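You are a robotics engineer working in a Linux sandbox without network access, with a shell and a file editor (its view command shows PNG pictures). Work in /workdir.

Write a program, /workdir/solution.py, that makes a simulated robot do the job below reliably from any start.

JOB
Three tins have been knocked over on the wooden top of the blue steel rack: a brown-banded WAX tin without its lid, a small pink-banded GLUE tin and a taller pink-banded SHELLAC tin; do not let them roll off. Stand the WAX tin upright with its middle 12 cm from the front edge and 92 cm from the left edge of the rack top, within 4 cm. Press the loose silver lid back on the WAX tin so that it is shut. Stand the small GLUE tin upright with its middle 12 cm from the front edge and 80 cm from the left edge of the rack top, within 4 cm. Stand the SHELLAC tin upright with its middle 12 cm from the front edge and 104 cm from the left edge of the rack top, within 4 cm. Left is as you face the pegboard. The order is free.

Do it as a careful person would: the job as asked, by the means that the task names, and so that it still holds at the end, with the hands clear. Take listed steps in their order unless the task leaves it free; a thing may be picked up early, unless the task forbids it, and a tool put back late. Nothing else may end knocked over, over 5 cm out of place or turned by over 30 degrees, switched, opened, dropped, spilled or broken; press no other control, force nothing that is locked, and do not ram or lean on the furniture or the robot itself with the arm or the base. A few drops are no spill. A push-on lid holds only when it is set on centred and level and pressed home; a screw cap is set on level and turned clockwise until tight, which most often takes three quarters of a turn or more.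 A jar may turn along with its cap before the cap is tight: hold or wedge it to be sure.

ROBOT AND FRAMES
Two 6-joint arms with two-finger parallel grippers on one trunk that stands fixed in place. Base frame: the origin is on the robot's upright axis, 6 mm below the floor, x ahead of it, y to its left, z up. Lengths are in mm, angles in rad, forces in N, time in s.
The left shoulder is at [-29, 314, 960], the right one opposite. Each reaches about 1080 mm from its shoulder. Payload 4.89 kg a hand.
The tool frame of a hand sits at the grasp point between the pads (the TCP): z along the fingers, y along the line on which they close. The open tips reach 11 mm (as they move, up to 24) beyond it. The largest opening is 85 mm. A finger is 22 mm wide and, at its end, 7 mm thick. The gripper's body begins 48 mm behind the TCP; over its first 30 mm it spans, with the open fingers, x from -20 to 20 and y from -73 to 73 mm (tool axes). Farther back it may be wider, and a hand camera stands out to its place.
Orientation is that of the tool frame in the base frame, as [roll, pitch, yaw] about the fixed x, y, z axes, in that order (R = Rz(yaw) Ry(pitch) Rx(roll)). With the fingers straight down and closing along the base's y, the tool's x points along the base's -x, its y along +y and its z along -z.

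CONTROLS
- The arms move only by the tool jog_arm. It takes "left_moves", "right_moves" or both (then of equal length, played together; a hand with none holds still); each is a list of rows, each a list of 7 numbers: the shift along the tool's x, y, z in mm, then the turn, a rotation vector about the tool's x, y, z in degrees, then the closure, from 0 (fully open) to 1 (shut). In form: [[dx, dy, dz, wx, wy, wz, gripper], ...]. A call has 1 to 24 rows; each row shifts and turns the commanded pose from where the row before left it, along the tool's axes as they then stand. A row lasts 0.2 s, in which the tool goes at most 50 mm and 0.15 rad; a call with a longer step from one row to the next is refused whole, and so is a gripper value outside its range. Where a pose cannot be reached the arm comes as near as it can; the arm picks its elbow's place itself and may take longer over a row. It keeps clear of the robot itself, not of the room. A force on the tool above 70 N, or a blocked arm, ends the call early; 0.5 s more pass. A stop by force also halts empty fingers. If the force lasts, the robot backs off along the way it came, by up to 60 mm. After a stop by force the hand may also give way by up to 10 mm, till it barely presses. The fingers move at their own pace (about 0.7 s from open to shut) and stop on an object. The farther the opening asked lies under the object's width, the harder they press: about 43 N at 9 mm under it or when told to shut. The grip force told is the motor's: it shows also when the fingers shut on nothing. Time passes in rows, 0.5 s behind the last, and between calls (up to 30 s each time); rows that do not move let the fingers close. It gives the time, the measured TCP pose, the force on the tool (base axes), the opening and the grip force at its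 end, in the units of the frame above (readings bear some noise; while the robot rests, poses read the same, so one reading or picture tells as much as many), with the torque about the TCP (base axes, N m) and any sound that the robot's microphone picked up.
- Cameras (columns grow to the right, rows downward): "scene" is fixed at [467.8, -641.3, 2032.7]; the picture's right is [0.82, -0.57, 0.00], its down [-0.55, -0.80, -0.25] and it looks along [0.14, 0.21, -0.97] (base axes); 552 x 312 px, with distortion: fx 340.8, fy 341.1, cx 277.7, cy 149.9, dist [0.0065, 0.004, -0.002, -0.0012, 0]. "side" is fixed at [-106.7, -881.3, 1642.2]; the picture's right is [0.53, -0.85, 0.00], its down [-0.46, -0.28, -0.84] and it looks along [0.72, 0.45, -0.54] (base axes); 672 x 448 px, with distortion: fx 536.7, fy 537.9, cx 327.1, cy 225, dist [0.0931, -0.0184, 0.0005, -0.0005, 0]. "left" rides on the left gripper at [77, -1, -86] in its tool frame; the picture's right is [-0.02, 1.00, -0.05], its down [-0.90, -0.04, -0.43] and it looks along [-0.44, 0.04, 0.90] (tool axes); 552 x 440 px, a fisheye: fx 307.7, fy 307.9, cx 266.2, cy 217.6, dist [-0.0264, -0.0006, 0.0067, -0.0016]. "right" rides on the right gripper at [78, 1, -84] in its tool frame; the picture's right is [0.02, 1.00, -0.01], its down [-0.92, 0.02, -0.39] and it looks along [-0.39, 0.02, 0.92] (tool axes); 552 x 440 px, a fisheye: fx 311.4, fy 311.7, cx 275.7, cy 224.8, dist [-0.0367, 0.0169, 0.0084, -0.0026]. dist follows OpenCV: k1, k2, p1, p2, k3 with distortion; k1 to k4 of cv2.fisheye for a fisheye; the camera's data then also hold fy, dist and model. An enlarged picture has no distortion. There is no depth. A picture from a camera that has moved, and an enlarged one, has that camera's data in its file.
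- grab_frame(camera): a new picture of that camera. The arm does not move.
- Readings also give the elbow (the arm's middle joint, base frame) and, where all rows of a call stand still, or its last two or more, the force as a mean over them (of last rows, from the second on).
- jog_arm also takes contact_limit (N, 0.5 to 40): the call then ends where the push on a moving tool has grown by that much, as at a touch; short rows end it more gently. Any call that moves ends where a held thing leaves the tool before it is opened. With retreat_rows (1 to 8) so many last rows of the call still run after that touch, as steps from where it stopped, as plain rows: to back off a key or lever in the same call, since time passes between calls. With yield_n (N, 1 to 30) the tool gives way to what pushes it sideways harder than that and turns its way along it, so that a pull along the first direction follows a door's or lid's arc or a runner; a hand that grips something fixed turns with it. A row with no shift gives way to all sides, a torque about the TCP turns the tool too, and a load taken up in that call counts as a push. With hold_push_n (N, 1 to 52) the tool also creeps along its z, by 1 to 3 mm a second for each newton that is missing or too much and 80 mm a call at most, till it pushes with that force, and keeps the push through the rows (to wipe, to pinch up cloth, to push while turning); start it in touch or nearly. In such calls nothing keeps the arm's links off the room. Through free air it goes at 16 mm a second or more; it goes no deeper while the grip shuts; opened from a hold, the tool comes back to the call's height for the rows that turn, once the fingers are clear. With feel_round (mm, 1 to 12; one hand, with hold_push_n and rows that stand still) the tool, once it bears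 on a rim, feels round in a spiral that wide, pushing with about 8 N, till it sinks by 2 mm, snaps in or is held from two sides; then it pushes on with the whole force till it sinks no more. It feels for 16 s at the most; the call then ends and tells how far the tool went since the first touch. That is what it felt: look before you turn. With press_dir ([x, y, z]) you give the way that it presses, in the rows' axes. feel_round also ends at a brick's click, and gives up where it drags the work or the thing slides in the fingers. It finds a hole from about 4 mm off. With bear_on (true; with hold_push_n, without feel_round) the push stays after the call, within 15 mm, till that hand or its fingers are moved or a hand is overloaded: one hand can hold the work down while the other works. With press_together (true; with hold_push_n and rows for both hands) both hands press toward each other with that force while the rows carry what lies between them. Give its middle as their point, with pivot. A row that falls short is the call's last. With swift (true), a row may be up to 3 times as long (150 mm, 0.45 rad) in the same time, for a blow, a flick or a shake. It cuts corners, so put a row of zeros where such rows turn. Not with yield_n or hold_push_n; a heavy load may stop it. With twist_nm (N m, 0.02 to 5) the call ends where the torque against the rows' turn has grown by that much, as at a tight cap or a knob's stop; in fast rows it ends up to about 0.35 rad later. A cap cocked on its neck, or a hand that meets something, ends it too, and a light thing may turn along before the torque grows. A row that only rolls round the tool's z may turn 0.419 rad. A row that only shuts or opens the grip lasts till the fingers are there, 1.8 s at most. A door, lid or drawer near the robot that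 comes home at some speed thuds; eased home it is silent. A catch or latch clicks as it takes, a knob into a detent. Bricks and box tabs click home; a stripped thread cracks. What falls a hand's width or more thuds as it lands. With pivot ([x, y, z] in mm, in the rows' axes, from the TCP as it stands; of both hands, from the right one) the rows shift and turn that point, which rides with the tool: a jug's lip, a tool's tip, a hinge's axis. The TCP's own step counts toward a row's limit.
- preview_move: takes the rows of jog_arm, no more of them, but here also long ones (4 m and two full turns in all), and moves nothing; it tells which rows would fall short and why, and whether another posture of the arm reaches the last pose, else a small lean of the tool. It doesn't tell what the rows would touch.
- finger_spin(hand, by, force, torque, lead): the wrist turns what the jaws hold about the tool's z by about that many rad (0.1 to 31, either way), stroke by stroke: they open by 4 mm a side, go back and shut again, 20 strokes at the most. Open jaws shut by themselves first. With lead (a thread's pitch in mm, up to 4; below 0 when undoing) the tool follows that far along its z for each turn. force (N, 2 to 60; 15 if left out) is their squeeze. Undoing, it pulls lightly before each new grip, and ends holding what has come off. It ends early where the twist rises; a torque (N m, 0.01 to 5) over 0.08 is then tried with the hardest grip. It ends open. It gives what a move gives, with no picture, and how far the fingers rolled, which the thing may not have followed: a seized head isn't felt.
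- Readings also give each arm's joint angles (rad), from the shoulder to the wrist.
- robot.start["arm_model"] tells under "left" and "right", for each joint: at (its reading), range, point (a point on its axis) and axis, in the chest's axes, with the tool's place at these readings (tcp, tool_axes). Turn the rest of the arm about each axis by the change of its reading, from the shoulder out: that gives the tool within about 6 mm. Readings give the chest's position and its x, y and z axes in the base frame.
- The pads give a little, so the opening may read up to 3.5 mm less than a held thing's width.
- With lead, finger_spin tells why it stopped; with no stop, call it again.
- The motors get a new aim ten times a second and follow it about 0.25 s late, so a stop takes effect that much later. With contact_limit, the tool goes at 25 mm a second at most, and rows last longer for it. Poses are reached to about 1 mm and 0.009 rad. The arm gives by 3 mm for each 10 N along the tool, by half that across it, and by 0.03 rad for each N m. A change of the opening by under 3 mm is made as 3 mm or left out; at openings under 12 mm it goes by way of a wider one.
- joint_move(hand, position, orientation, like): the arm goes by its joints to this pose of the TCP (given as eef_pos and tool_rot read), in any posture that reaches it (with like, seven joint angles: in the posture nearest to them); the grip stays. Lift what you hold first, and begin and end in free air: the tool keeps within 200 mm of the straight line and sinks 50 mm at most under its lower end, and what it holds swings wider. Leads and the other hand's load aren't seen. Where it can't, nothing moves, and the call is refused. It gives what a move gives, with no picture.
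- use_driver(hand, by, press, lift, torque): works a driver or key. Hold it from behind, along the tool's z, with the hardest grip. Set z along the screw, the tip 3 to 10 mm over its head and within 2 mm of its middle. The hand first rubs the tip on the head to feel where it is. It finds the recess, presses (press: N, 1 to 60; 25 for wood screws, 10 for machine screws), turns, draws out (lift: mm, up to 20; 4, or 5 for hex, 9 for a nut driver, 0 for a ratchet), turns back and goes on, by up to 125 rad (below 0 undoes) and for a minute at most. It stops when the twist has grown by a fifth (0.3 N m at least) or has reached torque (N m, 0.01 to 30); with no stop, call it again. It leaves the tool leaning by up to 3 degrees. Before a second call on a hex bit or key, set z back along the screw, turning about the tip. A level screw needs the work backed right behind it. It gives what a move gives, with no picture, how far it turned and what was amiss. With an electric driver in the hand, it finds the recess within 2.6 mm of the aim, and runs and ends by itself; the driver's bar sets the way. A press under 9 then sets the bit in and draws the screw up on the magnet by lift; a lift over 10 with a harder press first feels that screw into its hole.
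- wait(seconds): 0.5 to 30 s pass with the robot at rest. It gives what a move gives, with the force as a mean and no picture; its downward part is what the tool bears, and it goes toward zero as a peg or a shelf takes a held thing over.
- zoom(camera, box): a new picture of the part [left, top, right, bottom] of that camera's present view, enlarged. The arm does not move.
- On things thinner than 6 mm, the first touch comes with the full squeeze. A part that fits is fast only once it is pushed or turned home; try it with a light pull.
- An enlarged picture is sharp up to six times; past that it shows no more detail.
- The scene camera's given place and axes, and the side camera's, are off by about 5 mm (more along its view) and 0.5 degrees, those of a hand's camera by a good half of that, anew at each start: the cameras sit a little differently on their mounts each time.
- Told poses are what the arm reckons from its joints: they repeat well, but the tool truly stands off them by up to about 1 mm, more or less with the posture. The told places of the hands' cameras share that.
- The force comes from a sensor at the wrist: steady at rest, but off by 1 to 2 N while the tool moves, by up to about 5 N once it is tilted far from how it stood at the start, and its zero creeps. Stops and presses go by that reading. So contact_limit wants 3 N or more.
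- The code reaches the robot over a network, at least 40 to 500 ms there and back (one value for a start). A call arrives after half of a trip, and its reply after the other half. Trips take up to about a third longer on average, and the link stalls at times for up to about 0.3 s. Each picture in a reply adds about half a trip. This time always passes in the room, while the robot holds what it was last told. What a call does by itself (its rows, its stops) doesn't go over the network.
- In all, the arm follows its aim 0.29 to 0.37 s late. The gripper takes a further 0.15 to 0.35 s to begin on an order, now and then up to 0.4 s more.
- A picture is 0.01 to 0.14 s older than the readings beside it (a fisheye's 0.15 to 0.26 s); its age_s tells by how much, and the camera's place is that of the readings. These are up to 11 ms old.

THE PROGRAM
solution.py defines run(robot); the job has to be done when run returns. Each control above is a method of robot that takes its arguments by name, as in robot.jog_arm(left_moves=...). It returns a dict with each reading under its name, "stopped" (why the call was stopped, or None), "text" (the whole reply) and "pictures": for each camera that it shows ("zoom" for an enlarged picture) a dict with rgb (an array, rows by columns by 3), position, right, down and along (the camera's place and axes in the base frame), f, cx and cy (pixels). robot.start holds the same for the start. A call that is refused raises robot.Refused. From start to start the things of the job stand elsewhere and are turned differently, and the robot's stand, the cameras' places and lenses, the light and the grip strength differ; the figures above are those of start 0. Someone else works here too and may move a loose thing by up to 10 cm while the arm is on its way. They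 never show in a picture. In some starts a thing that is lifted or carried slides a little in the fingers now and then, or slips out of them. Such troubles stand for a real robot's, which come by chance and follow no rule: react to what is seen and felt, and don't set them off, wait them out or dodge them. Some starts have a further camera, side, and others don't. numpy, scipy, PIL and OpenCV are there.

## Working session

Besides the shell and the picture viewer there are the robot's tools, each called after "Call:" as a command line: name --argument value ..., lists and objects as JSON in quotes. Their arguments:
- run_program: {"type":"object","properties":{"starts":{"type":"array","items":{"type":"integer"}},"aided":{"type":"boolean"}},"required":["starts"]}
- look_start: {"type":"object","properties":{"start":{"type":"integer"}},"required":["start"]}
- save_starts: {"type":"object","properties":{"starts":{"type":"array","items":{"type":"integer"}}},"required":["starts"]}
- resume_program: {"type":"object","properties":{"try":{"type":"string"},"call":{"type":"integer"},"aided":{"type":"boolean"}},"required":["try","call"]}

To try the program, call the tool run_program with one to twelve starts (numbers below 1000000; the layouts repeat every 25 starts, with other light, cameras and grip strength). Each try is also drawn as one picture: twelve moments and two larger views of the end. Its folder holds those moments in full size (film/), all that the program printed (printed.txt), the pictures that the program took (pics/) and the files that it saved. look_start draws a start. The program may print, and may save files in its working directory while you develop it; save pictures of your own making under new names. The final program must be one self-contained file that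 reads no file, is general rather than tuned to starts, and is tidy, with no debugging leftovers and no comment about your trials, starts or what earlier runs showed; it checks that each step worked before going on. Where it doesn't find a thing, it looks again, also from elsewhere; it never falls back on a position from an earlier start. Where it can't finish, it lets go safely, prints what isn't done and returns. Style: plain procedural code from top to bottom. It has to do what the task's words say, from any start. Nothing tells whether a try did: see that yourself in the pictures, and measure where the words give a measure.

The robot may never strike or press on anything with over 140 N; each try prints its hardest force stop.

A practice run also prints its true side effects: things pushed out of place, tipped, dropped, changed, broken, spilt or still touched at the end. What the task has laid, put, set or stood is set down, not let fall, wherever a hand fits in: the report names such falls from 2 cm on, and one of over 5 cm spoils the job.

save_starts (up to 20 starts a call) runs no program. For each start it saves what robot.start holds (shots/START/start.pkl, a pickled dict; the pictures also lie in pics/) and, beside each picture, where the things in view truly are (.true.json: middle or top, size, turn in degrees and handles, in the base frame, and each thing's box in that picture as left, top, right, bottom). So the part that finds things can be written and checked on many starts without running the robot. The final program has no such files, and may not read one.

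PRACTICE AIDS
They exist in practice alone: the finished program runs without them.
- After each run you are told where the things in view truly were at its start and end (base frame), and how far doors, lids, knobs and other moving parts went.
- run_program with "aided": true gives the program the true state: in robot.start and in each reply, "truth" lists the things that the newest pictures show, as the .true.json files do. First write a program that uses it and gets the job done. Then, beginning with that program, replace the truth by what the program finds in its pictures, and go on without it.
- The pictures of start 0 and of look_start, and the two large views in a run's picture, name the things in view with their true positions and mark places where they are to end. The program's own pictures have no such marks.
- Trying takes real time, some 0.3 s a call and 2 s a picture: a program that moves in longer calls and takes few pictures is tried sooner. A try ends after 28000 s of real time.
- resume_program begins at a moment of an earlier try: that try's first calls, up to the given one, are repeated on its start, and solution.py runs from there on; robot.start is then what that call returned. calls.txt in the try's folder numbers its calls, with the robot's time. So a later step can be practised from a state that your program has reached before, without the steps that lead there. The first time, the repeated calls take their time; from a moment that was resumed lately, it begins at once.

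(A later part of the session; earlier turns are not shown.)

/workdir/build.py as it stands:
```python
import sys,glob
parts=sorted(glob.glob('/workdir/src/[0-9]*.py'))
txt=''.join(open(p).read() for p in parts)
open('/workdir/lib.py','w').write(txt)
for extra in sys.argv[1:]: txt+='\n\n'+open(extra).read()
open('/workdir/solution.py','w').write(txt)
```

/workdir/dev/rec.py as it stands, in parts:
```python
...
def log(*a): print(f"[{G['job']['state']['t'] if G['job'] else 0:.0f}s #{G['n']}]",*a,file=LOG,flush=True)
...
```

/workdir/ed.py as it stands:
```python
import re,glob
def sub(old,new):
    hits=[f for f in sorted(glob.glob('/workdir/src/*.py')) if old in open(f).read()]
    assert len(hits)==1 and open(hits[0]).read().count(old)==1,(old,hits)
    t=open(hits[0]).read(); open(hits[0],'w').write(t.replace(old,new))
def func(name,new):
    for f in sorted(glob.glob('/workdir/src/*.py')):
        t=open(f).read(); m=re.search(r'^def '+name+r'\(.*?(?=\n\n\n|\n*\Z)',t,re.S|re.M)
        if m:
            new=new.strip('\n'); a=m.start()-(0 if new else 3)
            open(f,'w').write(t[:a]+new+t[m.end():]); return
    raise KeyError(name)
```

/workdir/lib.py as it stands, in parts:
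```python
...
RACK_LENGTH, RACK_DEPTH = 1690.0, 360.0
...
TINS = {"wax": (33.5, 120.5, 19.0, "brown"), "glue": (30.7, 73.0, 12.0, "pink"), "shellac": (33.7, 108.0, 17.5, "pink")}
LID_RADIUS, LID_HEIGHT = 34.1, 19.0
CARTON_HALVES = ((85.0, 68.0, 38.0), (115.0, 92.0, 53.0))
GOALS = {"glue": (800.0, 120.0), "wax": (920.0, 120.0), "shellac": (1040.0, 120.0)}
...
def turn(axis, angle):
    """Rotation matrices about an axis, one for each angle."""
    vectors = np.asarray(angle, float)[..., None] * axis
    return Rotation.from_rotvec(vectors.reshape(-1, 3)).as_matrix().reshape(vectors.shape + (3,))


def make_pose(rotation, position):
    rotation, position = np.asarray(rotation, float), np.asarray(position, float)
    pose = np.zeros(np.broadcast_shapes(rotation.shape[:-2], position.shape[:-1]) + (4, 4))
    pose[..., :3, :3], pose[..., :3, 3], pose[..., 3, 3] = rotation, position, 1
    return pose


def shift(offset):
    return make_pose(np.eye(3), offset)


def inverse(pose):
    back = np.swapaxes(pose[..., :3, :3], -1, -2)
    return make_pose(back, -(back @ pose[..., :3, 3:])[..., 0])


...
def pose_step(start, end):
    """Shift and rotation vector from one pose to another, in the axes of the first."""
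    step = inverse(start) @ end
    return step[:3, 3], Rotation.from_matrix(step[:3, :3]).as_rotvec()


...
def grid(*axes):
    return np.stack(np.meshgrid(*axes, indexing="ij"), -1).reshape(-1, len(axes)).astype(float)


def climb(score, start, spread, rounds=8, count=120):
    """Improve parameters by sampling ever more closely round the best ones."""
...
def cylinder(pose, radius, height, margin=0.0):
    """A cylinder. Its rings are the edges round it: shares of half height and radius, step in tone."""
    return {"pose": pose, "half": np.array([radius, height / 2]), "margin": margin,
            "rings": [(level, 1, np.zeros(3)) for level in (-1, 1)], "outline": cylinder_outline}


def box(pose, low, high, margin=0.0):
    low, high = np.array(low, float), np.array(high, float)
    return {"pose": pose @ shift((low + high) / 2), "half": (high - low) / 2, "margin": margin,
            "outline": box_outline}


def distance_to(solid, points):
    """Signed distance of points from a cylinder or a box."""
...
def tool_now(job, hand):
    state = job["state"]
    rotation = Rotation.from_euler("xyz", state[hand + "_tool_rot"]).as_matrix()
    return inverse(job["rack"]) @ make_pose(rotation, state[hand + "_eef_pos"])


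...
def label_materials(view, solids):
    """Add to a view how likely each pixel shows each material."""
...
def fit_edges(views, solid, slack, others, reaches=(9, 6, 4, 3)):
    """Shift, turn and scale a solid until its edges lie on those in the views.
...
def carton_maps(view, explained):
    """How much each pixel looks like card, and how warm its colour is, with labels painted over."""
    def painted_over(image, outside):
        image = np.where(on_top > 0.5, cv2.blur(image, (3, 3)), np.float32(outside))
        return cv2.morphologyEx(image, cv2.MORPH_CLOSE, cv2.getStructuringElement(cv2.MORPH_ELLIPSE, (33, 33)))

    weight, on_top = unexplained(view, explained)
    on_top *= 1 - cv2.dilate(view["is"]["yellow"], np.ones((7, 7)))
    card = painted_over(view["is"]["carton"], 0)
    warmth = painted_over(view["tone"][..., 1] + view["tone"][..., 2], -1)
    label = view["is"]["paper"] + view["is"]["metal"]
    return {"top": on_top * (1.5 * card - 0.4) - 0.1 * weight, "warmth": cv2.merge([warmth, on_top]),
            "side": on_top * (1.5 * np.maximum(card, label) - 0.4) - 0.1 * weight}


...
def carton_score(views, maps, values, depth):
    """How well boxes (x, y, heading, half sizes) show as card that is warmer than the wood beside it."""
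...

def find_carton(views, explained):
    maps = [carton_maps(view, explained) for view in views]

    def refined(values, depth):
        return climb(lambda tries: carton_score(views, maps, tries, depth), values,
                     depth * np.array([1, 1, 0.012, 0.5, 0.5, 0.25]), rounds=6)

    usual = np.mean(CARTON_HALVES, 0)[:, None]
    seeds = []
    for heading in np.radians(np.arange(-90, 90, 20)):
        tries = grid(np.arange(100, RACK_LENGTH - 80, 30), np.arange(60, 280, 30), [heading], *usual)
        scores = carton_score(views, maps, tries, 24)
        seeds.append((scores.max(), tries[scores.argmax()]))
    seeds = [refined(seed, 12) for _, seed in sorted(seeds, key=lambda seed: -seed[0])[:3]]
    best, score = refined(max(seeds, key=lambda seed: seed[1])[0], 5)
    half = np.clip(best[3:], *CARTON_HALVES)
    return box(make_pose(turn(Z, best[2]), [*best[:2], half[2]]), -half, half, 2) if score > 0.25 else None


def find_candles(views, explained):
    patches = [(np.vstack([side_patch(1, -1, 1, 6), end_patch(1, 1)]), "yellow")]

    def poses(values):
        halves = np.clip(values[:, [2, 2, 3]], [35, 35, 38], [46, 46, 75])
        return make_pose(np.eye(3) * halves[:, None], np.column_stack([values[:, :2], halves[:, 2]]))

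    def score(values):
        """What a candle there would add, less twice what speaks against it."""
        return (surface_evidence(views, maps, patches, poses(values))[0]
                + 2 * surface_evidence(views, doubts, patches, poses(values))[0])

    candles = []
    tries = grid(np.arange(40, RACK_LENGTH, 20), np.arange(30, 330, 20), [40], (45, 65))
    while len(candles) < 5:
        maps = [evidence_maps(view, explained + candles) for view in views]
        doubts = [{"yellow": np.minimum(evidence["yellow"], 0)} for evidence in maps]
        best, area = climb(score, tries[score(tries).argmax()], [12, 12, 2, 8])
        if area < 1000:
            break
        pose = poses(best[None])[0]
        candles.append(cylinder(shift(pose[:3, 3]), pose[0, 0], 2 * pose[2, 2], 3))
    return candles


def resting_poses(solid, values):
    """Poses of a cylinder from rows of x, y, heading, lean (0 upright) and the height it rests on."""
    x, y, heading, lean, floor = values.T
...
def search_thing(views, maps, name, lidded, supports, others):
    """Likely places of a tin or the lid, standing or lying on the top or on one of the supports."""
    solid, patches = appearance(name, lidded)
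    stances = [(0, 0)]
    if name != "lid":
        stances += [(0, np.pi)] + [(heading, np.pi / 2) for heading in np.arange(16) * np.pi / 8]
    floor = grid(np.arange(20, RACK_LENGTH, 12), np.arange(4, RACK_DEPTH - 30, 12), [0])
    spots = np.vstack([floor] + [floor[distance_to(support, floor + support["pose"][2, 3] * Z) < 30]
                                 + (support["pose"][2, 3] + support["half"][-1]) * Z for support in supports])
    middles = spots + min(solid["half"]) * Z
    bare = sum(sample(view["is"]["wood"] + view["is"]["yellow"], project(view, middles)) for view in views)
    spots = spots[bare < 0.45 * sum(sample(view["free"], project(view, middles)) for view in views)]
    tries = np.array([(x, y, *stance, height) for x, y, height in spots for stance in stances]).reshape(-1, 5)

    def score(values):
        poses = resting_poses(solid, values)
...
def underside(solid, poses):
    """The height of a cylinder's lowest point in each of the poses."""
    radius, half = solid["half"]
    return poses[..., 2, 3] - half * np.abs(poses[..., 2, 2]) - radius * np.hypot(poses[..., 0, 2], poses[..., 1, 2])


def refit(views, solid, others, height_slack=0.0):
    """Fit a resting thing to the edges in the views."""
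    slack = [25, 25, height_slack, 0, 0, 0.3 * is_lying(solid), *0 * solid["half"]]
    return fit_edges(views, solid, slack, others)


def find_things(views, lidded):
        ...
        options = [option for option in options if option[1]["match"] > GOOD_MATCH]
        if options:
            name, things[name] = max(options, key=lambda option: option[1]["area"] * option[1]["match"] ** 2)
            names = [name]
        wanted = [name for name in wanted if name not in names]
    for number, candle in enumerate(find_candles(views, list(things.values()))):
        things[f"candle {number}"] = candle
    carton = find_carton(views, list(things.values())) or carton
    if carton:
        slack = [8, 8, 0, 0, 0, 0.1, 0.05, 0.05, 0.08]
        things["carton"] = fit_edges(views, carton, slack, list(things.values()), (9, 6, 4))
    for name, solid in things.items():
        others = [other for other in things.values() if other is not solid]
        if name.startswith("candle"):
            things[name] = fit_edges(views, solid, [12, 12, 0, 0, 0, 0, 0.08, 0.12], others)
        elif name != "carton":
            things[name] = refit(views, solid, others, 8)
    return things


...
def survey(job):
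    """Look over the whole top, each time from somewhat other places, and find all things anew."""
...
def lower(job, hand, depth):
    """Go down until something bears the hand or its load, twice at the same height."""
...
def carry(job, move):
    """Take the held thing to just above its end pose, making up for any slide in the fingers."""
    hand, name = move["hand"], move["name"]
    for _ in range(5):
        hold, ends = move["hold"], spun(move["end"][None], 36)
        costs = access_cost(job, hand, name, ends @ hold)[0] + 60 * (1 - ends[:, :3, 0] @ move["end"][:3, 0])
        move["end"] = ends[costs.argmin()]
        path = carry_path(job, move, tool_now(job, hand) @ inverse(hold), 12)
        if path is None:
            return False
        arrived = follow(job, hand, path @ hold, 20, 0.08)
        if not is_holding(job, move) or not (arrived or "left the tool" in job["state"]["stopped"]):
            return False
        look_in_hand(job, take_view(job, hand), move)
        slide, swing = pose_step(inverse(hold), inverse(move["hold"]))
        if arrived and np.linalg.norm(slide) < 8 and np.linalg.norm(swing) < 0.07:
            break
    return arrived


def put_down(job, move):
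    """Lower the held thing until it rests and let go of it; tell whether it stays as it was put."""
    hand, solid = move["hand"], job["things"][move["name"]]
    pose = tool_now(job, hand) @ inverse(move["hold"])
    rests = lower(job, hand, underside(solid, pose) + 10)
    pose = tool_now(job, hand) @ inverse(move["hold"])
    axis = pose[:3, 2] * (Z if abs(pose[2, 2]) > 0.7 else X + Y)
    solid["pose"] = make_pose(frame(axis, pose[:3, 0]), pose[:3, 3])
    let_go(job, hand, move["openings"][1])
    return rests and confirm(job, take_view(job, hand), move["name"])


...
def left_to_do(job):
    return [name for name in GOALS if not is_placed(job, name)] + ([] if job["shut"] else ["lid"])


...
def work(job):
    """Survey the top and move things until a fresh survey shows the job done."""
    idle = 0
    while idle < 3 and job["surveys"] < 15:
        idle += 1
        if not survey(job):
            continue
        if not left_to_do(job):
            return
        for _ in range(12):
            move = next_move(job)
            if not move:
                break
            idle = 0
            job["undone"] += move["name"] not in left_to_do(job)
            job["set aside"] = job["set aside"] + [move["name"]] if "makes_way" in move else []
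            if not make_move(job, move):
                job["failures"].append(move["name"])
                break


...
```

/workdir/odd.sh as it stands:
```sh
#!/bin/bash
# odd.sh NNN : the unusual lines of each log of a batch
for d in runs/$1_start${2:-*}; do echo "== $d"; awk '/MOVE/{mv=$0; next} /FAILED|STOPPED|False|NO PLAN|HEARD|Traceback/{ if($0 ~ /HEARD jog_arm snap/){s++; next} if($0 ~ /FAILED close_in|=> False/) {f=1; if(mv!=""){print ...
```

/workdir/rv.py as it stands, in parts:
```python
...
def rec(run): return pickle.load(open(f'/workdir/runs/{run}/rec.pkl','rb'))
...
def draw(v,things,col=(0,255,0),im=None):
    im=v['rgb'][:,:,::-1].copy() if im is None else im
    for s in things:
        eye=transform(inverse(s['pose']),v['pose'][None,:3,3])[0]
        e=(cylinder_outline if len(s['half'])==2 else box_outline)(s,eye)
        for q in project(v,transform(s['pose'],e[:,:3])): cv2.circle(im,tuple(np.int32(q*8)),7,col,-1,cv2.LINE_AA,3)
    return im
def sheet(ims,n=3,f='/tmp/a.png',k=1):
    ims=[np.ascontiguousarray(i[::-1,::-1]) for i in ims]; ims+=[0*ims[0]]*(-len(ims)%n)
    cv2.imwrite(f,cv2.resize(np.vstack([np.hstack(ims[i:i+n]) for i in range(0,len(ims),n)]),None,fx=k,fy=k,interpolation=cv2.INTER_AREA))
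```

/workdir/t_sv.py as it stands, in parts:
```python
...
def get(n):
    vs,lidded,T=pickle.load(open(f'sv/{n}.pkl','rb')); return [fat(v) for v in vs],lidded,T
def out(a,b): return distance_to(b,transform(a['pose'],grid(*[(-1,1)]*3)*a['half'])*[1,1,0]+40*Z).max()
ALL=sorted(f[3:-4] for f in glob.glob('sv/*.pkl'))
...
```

View /tmp/a.png

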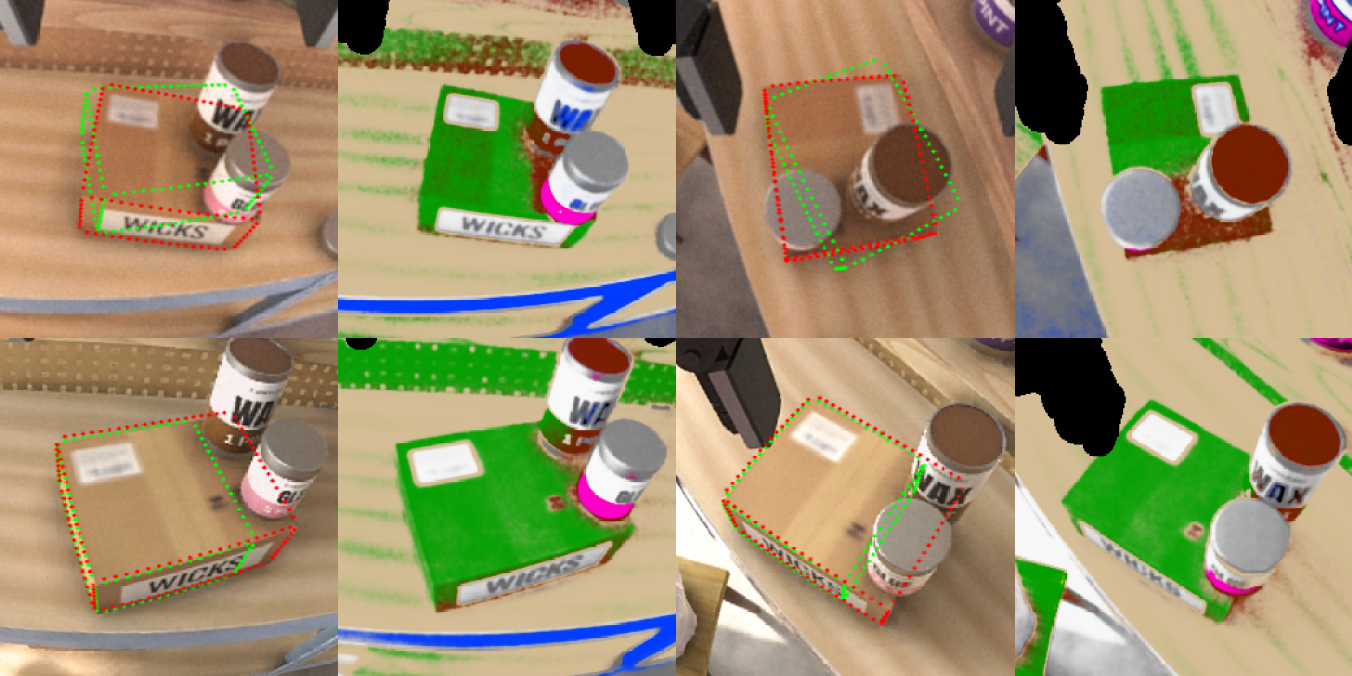

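```bash
cd /workdir && export OMP_NUM_THREADS=1 OPENBLAS_NUM_THREADS=1; python - <<'EOF'
from ed import *
sub("((85.0, 68.0, 38.0), (115.0, 92.0, 53.0))","((90.0, 72.0, 40.0), (110.0, 88.0, 51.0))")
sub('painted_over(view["is"]["carton"], 0)','painted_over(view["is"]["carton"] + view["is"]["brown"], 0)')
func('find_carton','''
def find_carton(views, explained):
    """The box that fits the carton's colour and edges and bears the raised tins best, or None."""
    maps = [carton_maps(view, explained) for view in views]
    raised = [solid["pose"][:3, 3] * [1, 1, 0] + 40 * Z for solid in explained if underside(solid, solid["pose"]) > 60]

    def refined(values, depth):
        return climb(lambda tries: carton_score(views, maps, tries, depth), values,
                     depth * np.array([1, 1, 0.012, 0.5, 0.5, 0.25]), rounds=6)

    usual = np.mean(CARTON_HALVES, 0)[:, None]
    seeds, fits = [], []
    for heading in np.radians(np.arange(-90, 90, 20)):
        tries = grid(np.arange(100, RACK_LENGTH - 80, 30), np.arange(60, 280, 30), [heading], *usual)
        seeds.append(refined(tries[carton_score(views, maps, tries, 24).argmax()], 12))
    for seed, _ in sorted(seeds, key=lambda seed: -seed[1])[:5]:
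        best, score = refined(seed, 5)
        half = np.clip(best[3:], *CARTON_HALVES)
        carton = box(make_pose(turn(Z, best[2]), [*best[:2], half[2]]), -half, half, 2)
        carton = fit_edges(views, carton, [8, 8, 0, 0, 0, 0.1, 0.05, 0.05, 0.08], explained, (9, 6, 4))
        overhang = distance_to(carton, np.reshape(raised, (-1, 3))).clip(0, 20).sum()
        if score > 0.25:
            fits.append((score + carton["match"] - 0.01 * overhang, carton))
    return max(fits, key=lambda fit: fit[0])[1] if fits else None
''')
sub("""    if carton:
        slack = [8, 8, 0, 0, 0, 0.1, 0.05, 0.05, 0.08]
        things["carton"] = fit_edges(views, carton, slack, list(things.values()), (9, 6, 4))
""","""    if carton:
        things["carton"] = carton
""")
sub('support["pose"][2, 3] * Z) < 30]','support["pose"][2, 3] * Z) < 60]')
EOF
python build.py dev/rec.py; cat > t_box2.py <<'EOF'
from t_sv import *
import time
def one(n):
    vs,l,T=get(n); t=time.time()
    for v in vs: label_materials(v,[])
    r=[]
    for ex in ([],[s for k,s in T.items() if k!='carton']):
        c=find_carton(vs,ex); r+=[out(T['carton'],c),out(c,T['carton']),c['match']*100,2*c['half'][2]-T['carton']['pose'][2,3]-T['carton']['half'][2]] if c else [99,99,0,0]
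    return r+[time.time()-t]
if __name__=='__main__':
    N=sys.argv[1:] or [n for n in ALL if n[0]=='d' or n.endswith('_0')]; R=np.array(Pool(2).map(one,N,1))
    for n,r in zip(N,R):
        if max(r[[0,1]])>12 or max(r[[4,5]])>7 or r[6]<70 or abs(r[7])>4: print(n,r.round())
    print(len(R),R.mean(0))
EOF
time python t_box2.py
```

```text
011_23_0 [ 7.  2. 67. -5.  7.  3. 73. -4.  3.]
011_2_0 [ 4.  3. 84. -4.  4.  3. 85. -4.  3.]
012_105_0 [ 6.  3. 71. -3.  8.  5. 73. -5.  3.]
020_204_0 [ 2.  4. 82. -4.  2.  3. 89. -4.  3.]
020_207_0 [ 3.  4. 79. -5.  3.  4. 85. -5.  3.]
d02 [ 3.  3. 78. -5.  3.  3. 80. -5.  3.]
d11 [ 4.  2. 71. -4.  4.  3. 81. -5.  3.]
d24 [ 7.  3. 81. -0.  7.  3. 88. -0.  3.]
56 [ 3.5  2.  80.7 -2.1  3.4  1.9 85.5 -2.   2.8]
real	1m18.984s
user	2m33.897s
sys	0m1.619s
```

```bash
cd /workdir; grep -H "in hand" runs/01[1269]*/log.txt runs/020*/log.txt | python -c "
import sys,re,numpy as np
n=0
for l in sys.stdin:
    n+=1
    m=re.search(r'in hand (\w+) (\w+) ([\d.]+).*?\[([^\]]*)\] ([\d.]+)°',l); d=np.array(m.group(4).split(),float)
    if m.group(2)=='False' or np.linalg.norm(d)>3 or float(m.group(5))>3 or float(m.group(3))<.72: print(re.sub(' +',' ',l[5:].replace('/log.txt','').strip())[:140])
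print(n)
" | grep -v "^01[12].* lid " | tail -40; grep -H STOPPED runs/0[12]*/log.txt | cut -c6-200
```

```text
012_start119:[173s #71] in hand glue True 1.00 x1 [-0.7 -0.2 -4.3] 2.0° err [ 0. 0.1 -0.1] tilt 2.0/4
020_start202:[88s #32] in hand wax False 0.45 x16 [0. 0. 0.] 0.0° err [ 18.5 -21.8 27.2] tilt 90.0/90
020_start202:[228s #90] in hand glue True 0.99 x7 [ -1.1 0.2 -22.6] 6.4° err [-1.5 -3.7 0.2] tilt 6.2/0
020_start202:[232s #92] in hand glue True 0.97 x2 [ 1.6 -0. -14.7] 0.1° err [-0.3 -2.8 1.2] tilt 0.5/3
020_start209:[71s #31] in hand glue False 0.09 x16 [0. 0. 0.] 0.0° err [ 0.1 0.3 -17.6] tilt 0.2/8
320
012_start100/log.txt:[63s #26]   STOPPED stopped in row 9 (right hand): the held thing left the tool; the commanded pose is now the measured one 60.5
012_start118/log.txt:[65s #27]   STOPPED stopped in row 13 (left hand): the held thing left the tool; the commanded pose is now the measured one 17.6
012_start119/log.txt:[102s #42]   STOPPED stopped in row 13 (right hand): the held thing left the tool; the commanded pose is now the measured one 0.0
016_start102/log.txt:[737s #241]   STOPPED stopped in row 2 (left hand): the arm was blocked (arm near the robot's body); the commanded pose is now the measured one 85.1
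```

```bash
cd /workdir && export OMP_NUM_THREADS=1 OPENBLAS_NUM_THREADS=1; sed -n '/MOVE glue/,/=> /p' runs/020_start202/log.txt | sed 's/  */ /g'; for s in 100 118; do sed -n '1,/=> /p' runs/012_start$s/log.txt | sed 's/  */ /g' | cut -c1-160; done;  sed -n '/MOVE wax/,/=> /p' runs/012_start119/log.txt | head -9| sed 's/  */ /g' | cut -c1-160; python - <<'EOF'
from rv import *
R=rec('020_start202'); ims=[]
for c in R['inhand']:
    if c['move']['name']=='glue':
        m=c['move']; s=dict(c['job']['things'][m['name']],pose=tool_now(c['job'],m['hand'])@inverse(m['hold'])); ims.append(draw(c['view'],[s]))
sheet(ims,2,k=.8)
EOF
```

```text
[194s #74] MOVE glue left cost 120 lean 45 z9 85.0 [658 79 44] -> [800 120 42]
[210s #81] confirm glue True 0.96 moved [-0.9 1.1 1.2] err [-1.3 0.2 -0.4] tilt 0.0/0
[213s #83] confirm glue True 0.93 moved [ 0.5 -0. 0.6] err [-0.8 0.2 0.2] tilt 0.0/0
[215s #85] confirm glue True 0.84 moved [-0. -0.2 -0.1] err [-0.8 -0.1 0.1] tilt 0.0/0
[222s #88] shut 60.9 33.1 [0.1, -1.4, 1.1]
[228s #90] in hand glue True 0.99 x7 [ -1.1 0.2 -22.6] 6.4° err [-1.5 -3.7 0.2] tilt 6.2/0
[232s #92] in hand glue True 0.97 x2 [ 1.6 -0. -14.7] 0.1° err [-0.3 -2.8 1.2] tilt 0.5/3
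[235s #94] in hand glue True 1.00 x1 [ 1.5 -0. -0.3] 2.3° err [-0.1 -1.2 0.7] tilt 2.2/3
[240s #96] lowered 19.0 of 33.0 62.1
[246s #100] confirm glue True 0.97 moved [-0. 1.8 -2.8] err [ 0.7 1.3 -1.1] tilt 0.0/0
[246s #100] => True
[26s #15] SURVEY shel[1223 109 33]L1800.95 glue[655 79 131]0.88 wax[656 165 149]0.87 lid[852 48 10]0.92 c c c cart[588 127 43]0.88 rack 0.88
[26s #15] MOVE glue right cost 52 lean 45 z9 85.0 [655 79 131] -> [800 120 42]
[51s #19] confirm glue True 0.97 moved [0.8 1.1 0.4] err [0.2 0.5 0.4] tilt 0.0/0
[53s #21] confirm glue True 0.97 moved [-0.3 -0. -0.5] err [-0.2 0.4 -0.1] tilt 0.0/0
[63s #25] shut 60.8 35.8 [0.1, 0.7, -0.1]
[63s #26] STOPPED stopped in row 9 (right hand): the held thing left the tool; the commanded pose is now the measured one 60.5
[66s #26] FAILED carry
[77s #29] lowered 77.3 of 101.0 59.6
[83s #33] confirm glue False 0.99 moved [0. 0. 0.] err [ 5.9 -9.2 12.7] tilt 0.0/0
[83s #33] => False
[27s #15] SURVEY glue[646 23 27]L-850.83 wax[660 166 147]0.79 shel[1189 163 64]0.74 lid[853 46 13]0.81 c c c cart[591 142 42]0.87 rack 0.88
[27s #15] MOVE wax left cost 47 lean 60 z8 85.0 [660 166 147] -> [920 120 60]
[53s #20] confirm wax True 0.90 moved [-3.2 1. 0.3] err [-0.4 1.6 -0. ] tilt 0.0/0
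[55s #22] confirm wax True 0.98 moved [0.3 0.2 0.4] err [-0.1 1.8 0.4] tilt 0.0/0
[65s #26] shut 66.6 30.3 [-4.6, -2.8, 1.0]
[65s #27] STOPPED stopped in row 13 (left hand): the held thing left the tool; the commanded pose is now the measured one 17.6
[68s #27] FAILED carry
[75s #30] => False
[78s #32] MOVE wax right cost 134 lean 60 z8 85.0 [723 191 35]L-0 -> [920 120 60]
[89s #35] confirm wax True 0.94 moved [-1.3 2.5 -0.7] err [ 0.1 1.5 -0.7] tilt 90.0/90
[92s #37] confirm wax True 0.91 moved [ 0.3 -0.4 0.2] err [ 0.4 1.1 -0.5] tilt 90.0/90
[102s #41] shut 65.2 30.5 [4.1, -1.9, 3.3]
[102s #42] STOPPED stopped in row 13 (right hand): the held thing left the tool; the commanded pose is now the measured one 0.0
[105s #42] FAILED carry
[111s #45] => False
```

View /tmp/a.png

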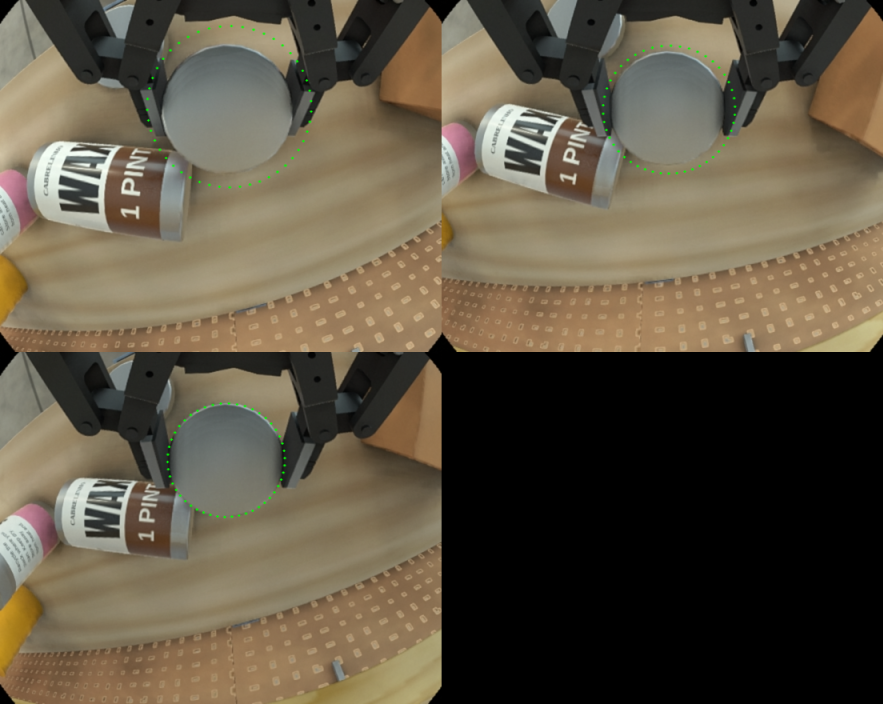

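```bash
cd /workdir && export OMP_NUM_THREADS=1 OPENBLAS_NUM_THREADS=1; python - <<'EOF'
from ed import *
sub("""        slide, swing = pose_step(inverse(hold), inverse(move["hold"]))
        if arrived and np.linalg.norm(slide) < 8 and np.linalg.norm(swing) < 0.07:
""","""        error = job["things"][name]["pose"] - move["end"]
        if arrived and np.linalg.norm(error[:2, 3]) < 8 and np.linalg.norm(error[:3, 2]) < 0.12:
""")
sub("lower(job, hand, underside(solid, pose) + 10)","lower(job, hand, underside(solid, pose) + 30)")
sub("""        if not survey(job):
            continue
""","""        if not survey(job) or idle < 3 and not {*left_to_do(job), "carton"} <= set(job["things"]):
            continue
""")
sub("""        candles.append(cylinder(shift(pose[:3, 3]), pose[0, 0], 2 * pose[2, 2], 3))
    return candles
""","""        candles.append(cylinder(shift(pose[:3, 3]), pose[0, 0], 2 * pose[2, 2], 3))
    candles = [fit_edges(views, candle, [12, 12, 0, 0, 0, 0, 0.08, 0.12], explained + candles[:i] + candles[i + 1:])
               for i, candle in enumerate(candles)]
    return [candle for candle in candles if not any(
        other["match"] > candle["match"] and distance_to(other, candle["pose"][:3, 3]) < 10 for other in candles)]
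""")
sub("""        others = [other for other in things.values() if other is not solid]
        if name.startswith("candle"):
            things[name] = fit_edges(views, solid, [12, 12, 0, 0, 0, 0, 0.08, 0.12], others)
        elif name != "carton":
            things[name] = refit(views, solid, others, 8)
""","""        if name in (*TINS, "lid"):
            things[name] = refit(views, solid, [other for other in things.values() if other is not solid], 8)
""")
EOF
python build.py dev/rec.py; python t_sv.py 012_102_1 012_119_2 020_203_0 020_207_0 020_208_0 020_209_0 020_211_0 d11
```

```text
020_203_0 shellac 4mm 0° m0.64 
8 [2.5 1.6]
```

Call:
run_program --starts '[212,213,214,215,216,217,218,219,221,222,223,224]' --aided true

```text
start 212: the program ran to its end; ended at 399 s after 177 calls; force stops 0; side effects: none; picture: runs/021_start212/film.png
truly, at the start (base frame, mm): wax tin middle [711.0, -341.0, 955.0], turned -88.0 degrees; steel rack top top [674.0, -564.0, 809.0], turned -96.0 degrees; glue tin middle [619.0, -345.0, 931.0], turned 90.0 degrees; shellac tin middle [643.0, -834.0, 841.0], turned 180.0 degrees; oil tin middle [799.0, -470.0, 1316.0], turned -117.0 degrees; glue tin lid middle [619.0, -345.0, 974.0], turned 90.0 degrees; oil tin lid middle [799.0, -470.0, 1369.0], turned -117.0 degrees; webbing roll middle [771.0, -654.0, 1297.0], turned 54.0 degrees; chalk paint tin lid middle [782.0, -599.0, 1135.0], turned -42.0 degrees; chalk paint tin lid middle [801.0, -494.0, 1135.0], turned -119.0 degrees; chalk paint tin lid middle [812.0, -385.0, 1135.0], turned -49.0 degrees; chalk paint tin middle [782.0, -599.0, 1072.0], turned -42.0 degrees; chalk paint tin middle [801.0, -494.0, 1072.0], turned -119.0 degrees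; chalk paint tin middle [812.0, -385.0, 1072.0], turned -49.0 degrees
truly, at the end (base frame, mm): wax tin middle [617.0, -625.0, 869.0], turned -6.0 degrees; steel rack top top [674.0, -564.0, 809.0], turned -96.0 degrees; glue tin middle [631.0, -495.0, 845.0], turned 98.0 degrees; shellac tin middle [594.0, -753.0, 863.0], turned -121.0 degrees
gR wR! sR! lR sR surveys 4

start 213: the program ran to its end; ended at 416 s after 181 calls; force stops 0; side effects: none; picture: runs/021_start213/film.png
truly, at the start (base frame, mm): wax tin middle [696.0, -377.0, 845.0], turned -2.0 degrees; steel rack top top [712.0, -496.0, 812.0], turned -92.0 degrees; glue tin middle [610.0, -326.0, 841.0], turned -1.0 degrees; shellac tin middle [645.0, -902.0, 845.0], turned -20.0 degrees
truly, at the end (base frame, mm): wax tin middle [650.0, -570.0, 872.0], turned -41.0 degrees; steel rack top top [712.0, -496.0, 812.0], turned -92.0 degrees; glue tin middle [654.0, -449.0, 848.0], turned -16.0 degrees; shellac tin middle [643.0, -689.0, 865.0], turned -59.0 degrees
wR sR! gR sR lR sR surveys 3

start 214: the program ran to its end; ended at 260 s after 123 calls; force stops 0; side effects: none; picture: runs/021_start214/film.png
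truly, at the start (base frame, mm): wax tin middle [677.0, -295.0, 854.0], turned 0.0 degrees; steel rack top top [720.0, -409.0, 820.0], turned -90.0 degrees; glue tin middle [604.0, -279.0, 851.0], turned -9.0 degrees; shellac tin middle [649.0, -855.0, 874.0], turned -90.0 degrees; chalk paint tin lid middle [828.0, -437.0, 1147.0], turned -9.0 degrees; webbing roll middle [841.0, -491.0, 1307.0], turned 143.0 degrees; chalk paint tin lid middle [835.0, -592.0, 1147.0], turned 3.0 degrees; chalk paint tin middle [828.0, -437.0, 1084.0], turned -9.0 degrees; chalk paint tin middle [835.0, -592.0, 1084.0], turned 3.0 degrees; chalk paint tin lid middle [831.0, -687.0, 1147.0], turned -68.0 degrees; chalk paint tin lid middle [843.0, -322.0, 1147.0], turned -86.0 degrees; oil tin middle [843.0, -307.0, 1328.0], turned -123.0 degrees; oil tin lid middle [843.0, -307.0, 1380.0], turned -123.0 degrees; wax tin lid middle [589.0, -416.0, 830.0], turned -90.0 degrees; chalk paint tin middle [831.0, -687.0, 1084.0], turned -68.0 degrees; chalk paint tin middle [843.0, -322.0, 1084.0], turned -86.0 degrees
truly, at the end (base frame, mm): wax tin middle [661.0, -483.0, 881.0], turned -32.0 degrees; steel rack top top [720.0, -409.0, 820.0], turned -90.0 degrees; glue tin middle [660.0, -363.0, 857.0], turned -8.0 degrees; shellac tin middle [660.0, -604.0, 874.0], turned -73.0 degrees
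wR gR sR lR surveys 2

start 215: the program ran to its end; ended at 260 s after 122 calls; force stops 0; side effects: none; picture: runs/021_start215/film.png
truly, at the start (base frame, mm): wax tin middle [717.0, 218.0, 847.0], turned 23.0 degrees; steel rack top top [837.0, 157.0, 814.0], turned -49.0 degrees; glue tin middle [625.0, 228.0, 850.0], turned -49.0 degrees; shellac tin middle [1097.0, -249.0, 868.0], turned -49.0 degrees
truly, at the end (base frame, mm): wax tin middle [842.0, 60.0, 874.0], turned 106.0 degrees; steel rack top top [837.0, 157.0, 814.0], turned -49.0 degrees; glue tin middle [760.0, 149.0, 850.0], turned -130.0 degrees; shellac tin middle [919.0, -31.0, 868.0], turned 9.0 degrees; chalk paint tin lid middle [654.0, 535.0, 1140.0], turned 14.0 degrees; chalk paint tin middle [654.0, 535.0, 1077.0], turned 14.0 degrees; chalk paint tin lid middle [734.0, 442.0, 1140.0], turned -23.0 degrees
truly, parts that move: white pail bail turns from 0 (shut) to 236 (open) degrees: -0 at the start, -0 to -0 on the way, -0 at the end
wR sR gR lR surveys 2

start 216: the program ran to its end; ended at 269 s after 129 calls; force stops 0; side effects: none; picture: runs/021_start216/film.png
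truly, at the start (base frame, mm): wax tin middle [690.0, -281.0, 885.0], turned -92.0 degrees; steel rack top top [698.0, -471.0, 824.0], turned -92.0 degrees; glue tin middle [606.0, -277.0, 861.0], turned -92.0 degrees; shellac tin middle [605.0, -988.0, 878.0], turned -92.0 degrees
truly, at the end (base frame, mm): wax tin middle [634.0, -542.0, 885.0], turned -128.0 degrees; steel rack top top [698.0, -471.0, 824.0], turned -92.0 degrees; glue tin middle [639.0, -420.0, 861.0], turned 162.0 degrees; shellac tin middle [630.0, -662.0, 878.0], turned -25.0 degrees
wR sR gR lR surveys 2

start 217: the program ran to its end; ended at 260 s after 123 calls; force stops 0; side effects: none; picture: runs/021_start217/film.png
truly, at the start (base frame, mm): wax tin middle [699.0, 290.0, 980.0], turned -49.0 degrees; steel rack top top [841.0, 137.0, 823.0], turned -49.0 degrees; glue tin middle [639.0, 228.0, 956.0], turned -80.0 degrees; shellac tin middle [1036.0, -193.0, 876.0], turned -49.0 degrees; glue tin lid middle [639.0, 228.0, 999.0], turned -80.0 degrees; chalk paint tin lid middle [735.0, 430.0, 1149.0], turned -11.0 degrees; chalk paint tin lid middle [667.0, 526.0, 1149.0], turned -69.0 degrees; chalk paint tin lid middle [800.0, 348.0, 1149.0], turned -84.0 degrees; chalk paint tin middle [735.0, 430.0, 1086.0], turned -11.0 degrees; chalk paint tin middle [667.0, 526.0, 1086.0], turned -69.0 degrees; chalk paint tin middle [800.0, 348.0, 1086.0], turned -84.0 degrees; wicks box middle [610.0, 323.0, 871.0], turned -49.0 degrees; oil tin middle [857.0, 292.0, 1330.0], turned -70.0 degrees
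truly, at the end (base frame, mm): wax tin middle [841.0, 40.0, 883.0], turned -53.0 degrees; steel rack top top [841.0, 137.0, 823.0], turned -49.0 degrees; glue tin middle [765.0, 133.0, 859.0], turned -89.0 degrees; shellac tin middle [924.0, -47.0, 876.0], turned 28.0 degrees; chalk paint tin lid middle [667.0, 526.0, 1149.0], turned -69.0 degrees; chalk paint tin lid middle [735.0, 430.0, 1149.0], turned -11.0 degrees; chalk paint tin middle [667.0, 526.0, 1086.0], turned -69.0 degrees; narrow paint brush middle [552.0, 714.0, 1313.0], turned -49.0 degrees; chalk paint tin middle [735.0, 430.0, 1086.0], turned -11.0 degrees
truly, parts that move: white pail bail turns from 0 (shut) to 236 (open) degrees: -0 at the start, -0 to -0 on the way, -0 at the end
gR wR sR lR surveys 2

start 218: the program ran to its end; ended at 281 s after 130 calls; force stops 0; side effects: none; picture: runs/021_start218/film.png
truly, at the start (base frame, mm): wax tin middle [707.0, 274.0, 957.0], turned -47.0 degrees; steel rack top top [847.0, 146.0, 813.0], turned -47.0 degrees; glue tin middle [599.0, 193.0, 843.0], turned -43.0 degrees; shellac tin middle [1067.0, -117.0, 867.0], turned -47.0 degrees
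truly, at the end (base frame, mm): wax tin middle [853.0, 49.0, 873.0], turned -61.0 degrees; steel rack top top [847.0, 146.0, 813.0], turned -47.0 degrees; glue tin middle [771.0, 137.0, 849.0], turned -152.0 degrees; shellac tin middle [934.0, -39.0, 867.0], turned -31.0 degrees; chalk paint tin lid middle [658.0, 526.0, 1139.0], turned 4.0 degrees; chalk paint tin lid middle [721.0, 444.0, 1139.0], turned -65.0 degrees; chalk paint tin middle [658.0, 526.0, 1076.0], turned 4.0 degrees; narrow paint brush middle [540.0, 715.0, 1303.0], turned -47.0 degrees; chalk paint tin middle [721.0, 444.0, 1076.0], turned -65.0 degrees
gR wR sR lR surveys 2

start 219: the program ran to its end; ended at 261 s after 122 calls; force stops 0; side effects: none; picture: runs/021_start219/film.png
truly, at the start (base frame, mm): wax tin middle [726.0, -397.0, 854.0], turned 175.0 degrees; steel rack top top [703.0, -516.0, 820.0], turned -94.0 degrees; glue tin middle [557.0, -341.0, 851.0], turned -7.0 degrees; shellac tin middle [595.0, -1004.0, 874.0], turned -94.0 degrees
truly, at the end (base frame, mm): wax tin middle [635.0, -589.0, 881.0], turned -117.0 degrees; steel rack top top [703.0, -516.0, 820.0], turned -94.0 degrees; glue tin middle [644.0, -469.0, 857.0], turned 63.0 degrees; shellac tin middle [629.0, -708.0, 874.0], turned -11.0 degrees
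truly, parts that move: white pail bail turns from 0 (shut) to 236 (open) degrees: -0 at the start, -0 to -0 on the way, -0 at the end
wR sR gR lR surveys 2

start 221: the program ran to its end; ended at 266 s after 129 calls; force stops 0; side effects: none; picture: runs/021_start221/film.png
truly, at the start (base frame, mm): wax tin middle [701.0, 289.0, 850.0], turned 38.0 degrees; steel rack top top [816.0, 244.0, 818.0], turned -45.0 degrees; glue tin middle [609.0, 306.0, 854.0], turned -46.0 degrees; shellac tin middle [1051.0, -93.0, 872.0], turned -45.0 degrees; chalk paint tin lid middle [697.0, 528.0, 1144.0], turned 19.0 degrees; chalk paint tin lid middle [605.0, 622.0, 1144.0], turned -3.0 degrees; chalk paint tin lid middle [776.0, 458.0, 1144.0], turned 31.0 degrees; chalk paint tin middle [697.0, 528.0, 1081.0], turned 19.0 degrees; oil tin middle [826.0, 402.0, 1325.0], turned -59.0 degrees; chalk paint tin middle [605.0, 622.0, 1081.0], turned -3.0 degrees; oil tin lid middle [826.0, 402.0, 1378.0], turned -59.0 degrees; chalk paint tin middle [776.0, 458.0, 1081.0], turned 31.0 degrees; glue tin lid middle [609.0, 306.0, 897.0], turned -46.0 degrees; chalk paint tin lid middle [855.0, 379.0, 1144.0], turned -12.0 degrees; wicks box middle [542.0, 434.0, 862.0], turned -58.0 degrees; chalk paint tin middle [855.0, 379.0, 1081.0], turned -12.0 degrees
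truly, at the end (base frame, mm): wax tin middle [824.0, 151.0, 878.0], turned 119.0 degrees; steel rack top top [816.0, 244.0, 818.0], turned -45.0 degrees; glue tin middle [738.0, 234.0, 854.0], turned -121.0 degrees; shellac tin middle [908.0, 64.0, 872.0], turned -7.0 degrees; chalk paint tin lid middle [605.0, 622.0, 1144.0], turned -3.0 degrees; chalk paint tin lid middle [697.0, 528.0, 1144.0], turned 19.0 degrees; chalk paint tin middle [605.0, 622.0, 1081.0], turned -3.0 degrees
truly, parts that move: white pail bail turns from 0 (shut) to 236 (open) degrees: -0 at the start, -0 to -0 on the way, -0 at the end
wR sR gR lR surveys 2

start 222: the program ran to its end; ended at 312 s after 123 calls; force stops 0; side effects: none; picture: runs/021_start222/film.png
truly, at the start (base frame, mm): wax tin middle [722.0, -271.0, 971.0], turned -90.0 degrees; steel rack top top [715.0, -498.0, 814.0], turned -92.0 degrees; glue tin middle [644.0, -283.0, 948.0], turned 3.0 degrees; shellac tin middle [627.0, -1005.0, 868.0], turned -92.0 degrees; webbing roll middle [838.0, -577.0, 1301.0], turned 66.0 degrees; chalk paint tin lid middle [825.0, -688.0, 1141.0], turned -72.0 degrees; chalk paint tin lid middle [839.0, -538.0, 1141.0], turned -62.0 degrees; chalk paint tin middle [825.0, -688.0, 1078.0], turned -72.0 degrees; glue tin lid middle [644.0, -283.0, 990.0], turned 3.0 degrees; chalk paint tin middle [839.0, -538.0, 1078.0], turned -62.0 degrees; chalk paint tin lid middle [838.0, -425.0, 1141.0], turned -88.0 degrees; oil tin middle [834.0, -396.0, 1322.0], turned -113.0 degrees; chalk paint tin lid middle [826.0, -779.0, 1141.0], turned -43.0 degrees; oil tin lid middle [834.0, -396.0, 1374.0], turned -113.0 degrees; chalk paint tin middle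 [838.0, -425.0, 1078.0], turned -88.0 degrees; chalk paint tin middle [826.0, -779.0, 1078.0], turned -43.0 degrees
truly, at the end (base frame, mm): wax tin middle [652.0, -571.0, 874.0], turned -119.0 degrees; steel rack top top [715.0, -498.0, 814.0], turned -92.0 degrees; glue tin middle [657.0, -451.0, 851.0], turned -3.0 degrees; shellac tin middle [649.0, -691.0, 868.0], turned -11.0 degrees
gR wR sR lR surveys 2

start 223: the program ran to its end; ended at 311 s after 124 calls; force stops 0; side effects: none; picture: runs/021_start223/film.png
truly, at the start (base frame, mm): wax tin middle [695.0, 284.0, 965.0], turned -39.0 degrees; steel rack top top [859.0, 105.0, 812.0], turned -49.0 degrees; glue tin middle [654.0, 221.0, 942.0], turned -149.0 degrees; shellac tin middle [1103.0, -278.0, 866.0], turned -49.0 degrees
truly, at the end (base frame, mm): wax tin middle [864.0, 6.0, 872.0], turned -54.0 degrees; steel rack top top [859.0, 105.0, 812.0], turned -49.0 degrees; glue tin middle [779.0, 93.0, 849.0], turned -166.0 degrees; shellac tin middle [943.0, -81.0, 866.0], turned 9.0 degrees; chalk paint tin lid middle [682.0, 495.0, 1139.0], turned 24.0 degrees; narrow paint brush middle [567.0, 681.0, 1303.0], turned -49.0 degrees; chalk paint tin lid middle [742.0, 406.0, 1139.0], turned 24.0 degrees; chalk paint tin middle [682.0, 495.0, 1076.0], turned 24.0 degrees; medium paint brush middle [514.0, 740.0, 1301.0], turned -49.0 degrees
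gR wR sR lR surveys 2

start 224: the program ran to its end; ended at 460 s after 197 calls; force stops 0; side effects: tin tipped; tin on the floor; tin lid on the floor; tin lid on the floor; picture: runs/021_start224/film.png
truly, at the start (base frame, mm): wax tin middle [703.0, -193.0, 965.0], turned -94.0 degrees; steel rack top top [740.0, -411.0, 821.0], turned -86.0 degrees; glue tin middle [618.0, -200.0, 941.0], turned 155.0 degrees; shellac tin middle [728.0, -756.0, 874.0], turned -86.0 degrees; glue tin lid middle [618.0, -200.0, 984.0], turned 155.0 degrees; chalk paint tin lid middle [822.0, 2.0, 1147.0], turned -33.0 degrees
truly, at the end (base frame, mm): wax tin middle [687.0, -492.0, 881.0], turned -160.0 degrees; steel rack top top [740.0, -411.0, 821.0], turned -86.0 degrees; glue tin middle [492.0, -493.0, 36.0], turned 83.0 degrees; shellac tin middle [693.0, -613.0, 874.0], turned -72.0 degrees
Not done: the GLUE tin is not on its place.
Not done: the WAX tin is not shut.
gR! wR! sR wR noplan noplan surveys 8
```

```bash
cd /workdir && ./odd.sh 021 | sed 's/ c c c//'
```

```text
== runs/021_start212
[89s #37] MOVE wax right cost 68 lean 60 z8 85.0 [620 195 147] -> [920 120 60]
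[137s #60] confirm wax False 0.88 moved [0. 0. 0.] err [ 6.7 -3.6 9.8] tilt 0.0/0
[163s #74] SURVEY shel[1110 175 33]L-1760.90 wax[913 128 61]0.90 glue[783 130 43]0.88 lid[855 49 8]0.99 cart[543 128 42]0.88 rack 0.91
[163s #74] MOVE shellac right cost 87 lean 60 z11 85.0 [1110 175 33]L-176 -> [1040 120 62]
[199s #88] STOPPED stopped in row 7 (right hand): the held thing left the tool; the commanded pose is now the measured one 0.0
[203s #88] FAILED carry
[204s #90] STOPPED stopped in row 4 (right hand): the held thing left the tool; the commanded pose is now the measured one 0.0
[234s #105] SURVEY shel[1104 165 34]L-1750.89 glue[783 129 45]0.88 wax[913 127 62]0.86 lid[855 48 10]0.95 cart[543 128 42]0.84 rack 0.91
snaps 1 [382s #176] SURVEY wax[914 129 71]0.86 shel[1044 119 65]0.85 glue[783 130 44]0.87 cart[544 128 42]0.87 rack 0.91
== runs/021_start213
[97s #38] MOVE shellac right cost 70 lean 75 z3 85.0 [1245 131 35]L163 -> [1040 120 62]
[143s #60] confirm shellac False 0.26 moved [0. 0. 0.] err [ 3.3 1.4 44.1] tilt 0.0/90
[174s #75] SURVEY shel[1024 119 34]L1660.95 wax[922 120 62]0.90 glue[686 70 29]L20.90 lid[854 48 9]0.96 cart[549 119 42]0.86 rack 0.92
snaps 1 [399s #180] SURVEY wax[921 119 72]0.88 shel[1041 117 65]0.89 glue[801 117 45]0.83 cart[549 119 42]0.92 rack 0.92
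== runs/021_start214
snaps 1 [244s #122] SURVEY shel[1042 118 65]0.90 wax[921 120 72]0.92 glue[800 119 44]0.88 cart[543 120 47]0.89 rack 0.97
== runs/021_start215
snaps 1 [244s #121] SURVEY shel[1042 117 66]0.90 wax[922 118 74]0.92 glue[802 115 47]0.89 cart[535 137 46]0.88 rack 0.94
== runs/021_start216
snaps 1 [251s #128] SURVEY shel[1040 118 66]0.85 wax[920 117 74]0.88 glue[799 116 47]0.87 cart[518 134 43]0.90 rack 0.97
== runs/021_start217
snaps 1 [241s #122] SURVEY shel[1041 121 64]0.91 wax[921 116 71]0.87 glue[800 120 44]0.85 cart[555 129 48]0.94 rack 0.95
== runs/021_start218
snaps 1 [262s #129] SURVEY shel[1041 117 62]0.88 wax[921 119 69]0.90 glue[800 119 40]0.80 cart[589 144 39]0.91 rack 0.83
== runs/021_start219
snaps 1 [239s #121] SURVEY wax[923 118 69]0.85 shel[1043 121 62]0.83 glue[802 119 41]0.82 cart[543 156 45]0.84 rack 0.84
== runs/021_start221
snaps 1 [248s #128] SURVEY wax[921 121 69]0.88 shel[1042 119 62]0.87 glue[801 118 41]0.85 cart[519 120 43]0.95 rack 0.97
== runs/021_start222
snaps 1 [294s #122] SURVEY shel[1040 119 63]0.86 wax[920 117 70]0.84 glue[800 119 43]0.86 cart[535 131 47]0.86 rack 0.91
== runs/021_start223
[30s #15] MOVE glue right cost 42 lean 60 z6 85.0 [623 103 138] -> [800 120 42]
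[81s #30] STOPPED stopped in row 10 (right hand): the held thing left the tool; the commanded pose is now the measured one 61.2
snaps 1 [291s #123] SURVEY shel[1041 119 66]0.85 wax[923 117 73]0.90 glue[802 111 46]0.87 cart[529 116 47]0.88 rack 0.94
== runs/021_start224
[23s #15] MOVE glue right cost 53 lean 45 z9 85.0 [626 70 128] -> [800 120 42]
[68s #30] STOPPED stopped in row 9 (right hand): the held thing left the tool; the commanded pose is now the measured one 9.9
[71s #30] FAILED carry
[100s #47] SURVEY wax[625 155 146]0.89 glue[763 149 31]L470.87 shel[1188 145 64]0.91 lid[853 47 9]0.96 cart[533 112 42]0.90 rack 0.96
[100s #47] MOVE wax right cost 52 lean 60 z8 85.0 [625 155 146] -> [920 120 60]
[150s #62] HEARD jog_arm thud, thud
[156s #63] in hand wax False 0.32 x16 [0. 0. 0.] 0.0° err [-11.8 32. 28.8] tilt 0.7/60
[164s #69] confirm wax False 0.23 moved [0. 0. 0.] err [-10. 25.7 50.2] tilt 0.0/90
[191s #84] SURVEY shel[1188 144 65]0.88 wax[930 95 34]L1100.85 cart[533 112 42]0.90 rack 0.96
[312s #133] MOVE wax right cost 221 lean 75 z32 85.0 [931 95 34]L110 -> [920 120 60]
[353s #154] NO PLAN ['glue', 'lid']
[444s #196] NO PLAN ['glue', 'lid']
snaps 0 [444s #196] SURVEY shel[1043 118 65]0.90 wax[922 120 62]0.90 cart[534 112 41]0.93 rack 0.96
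```

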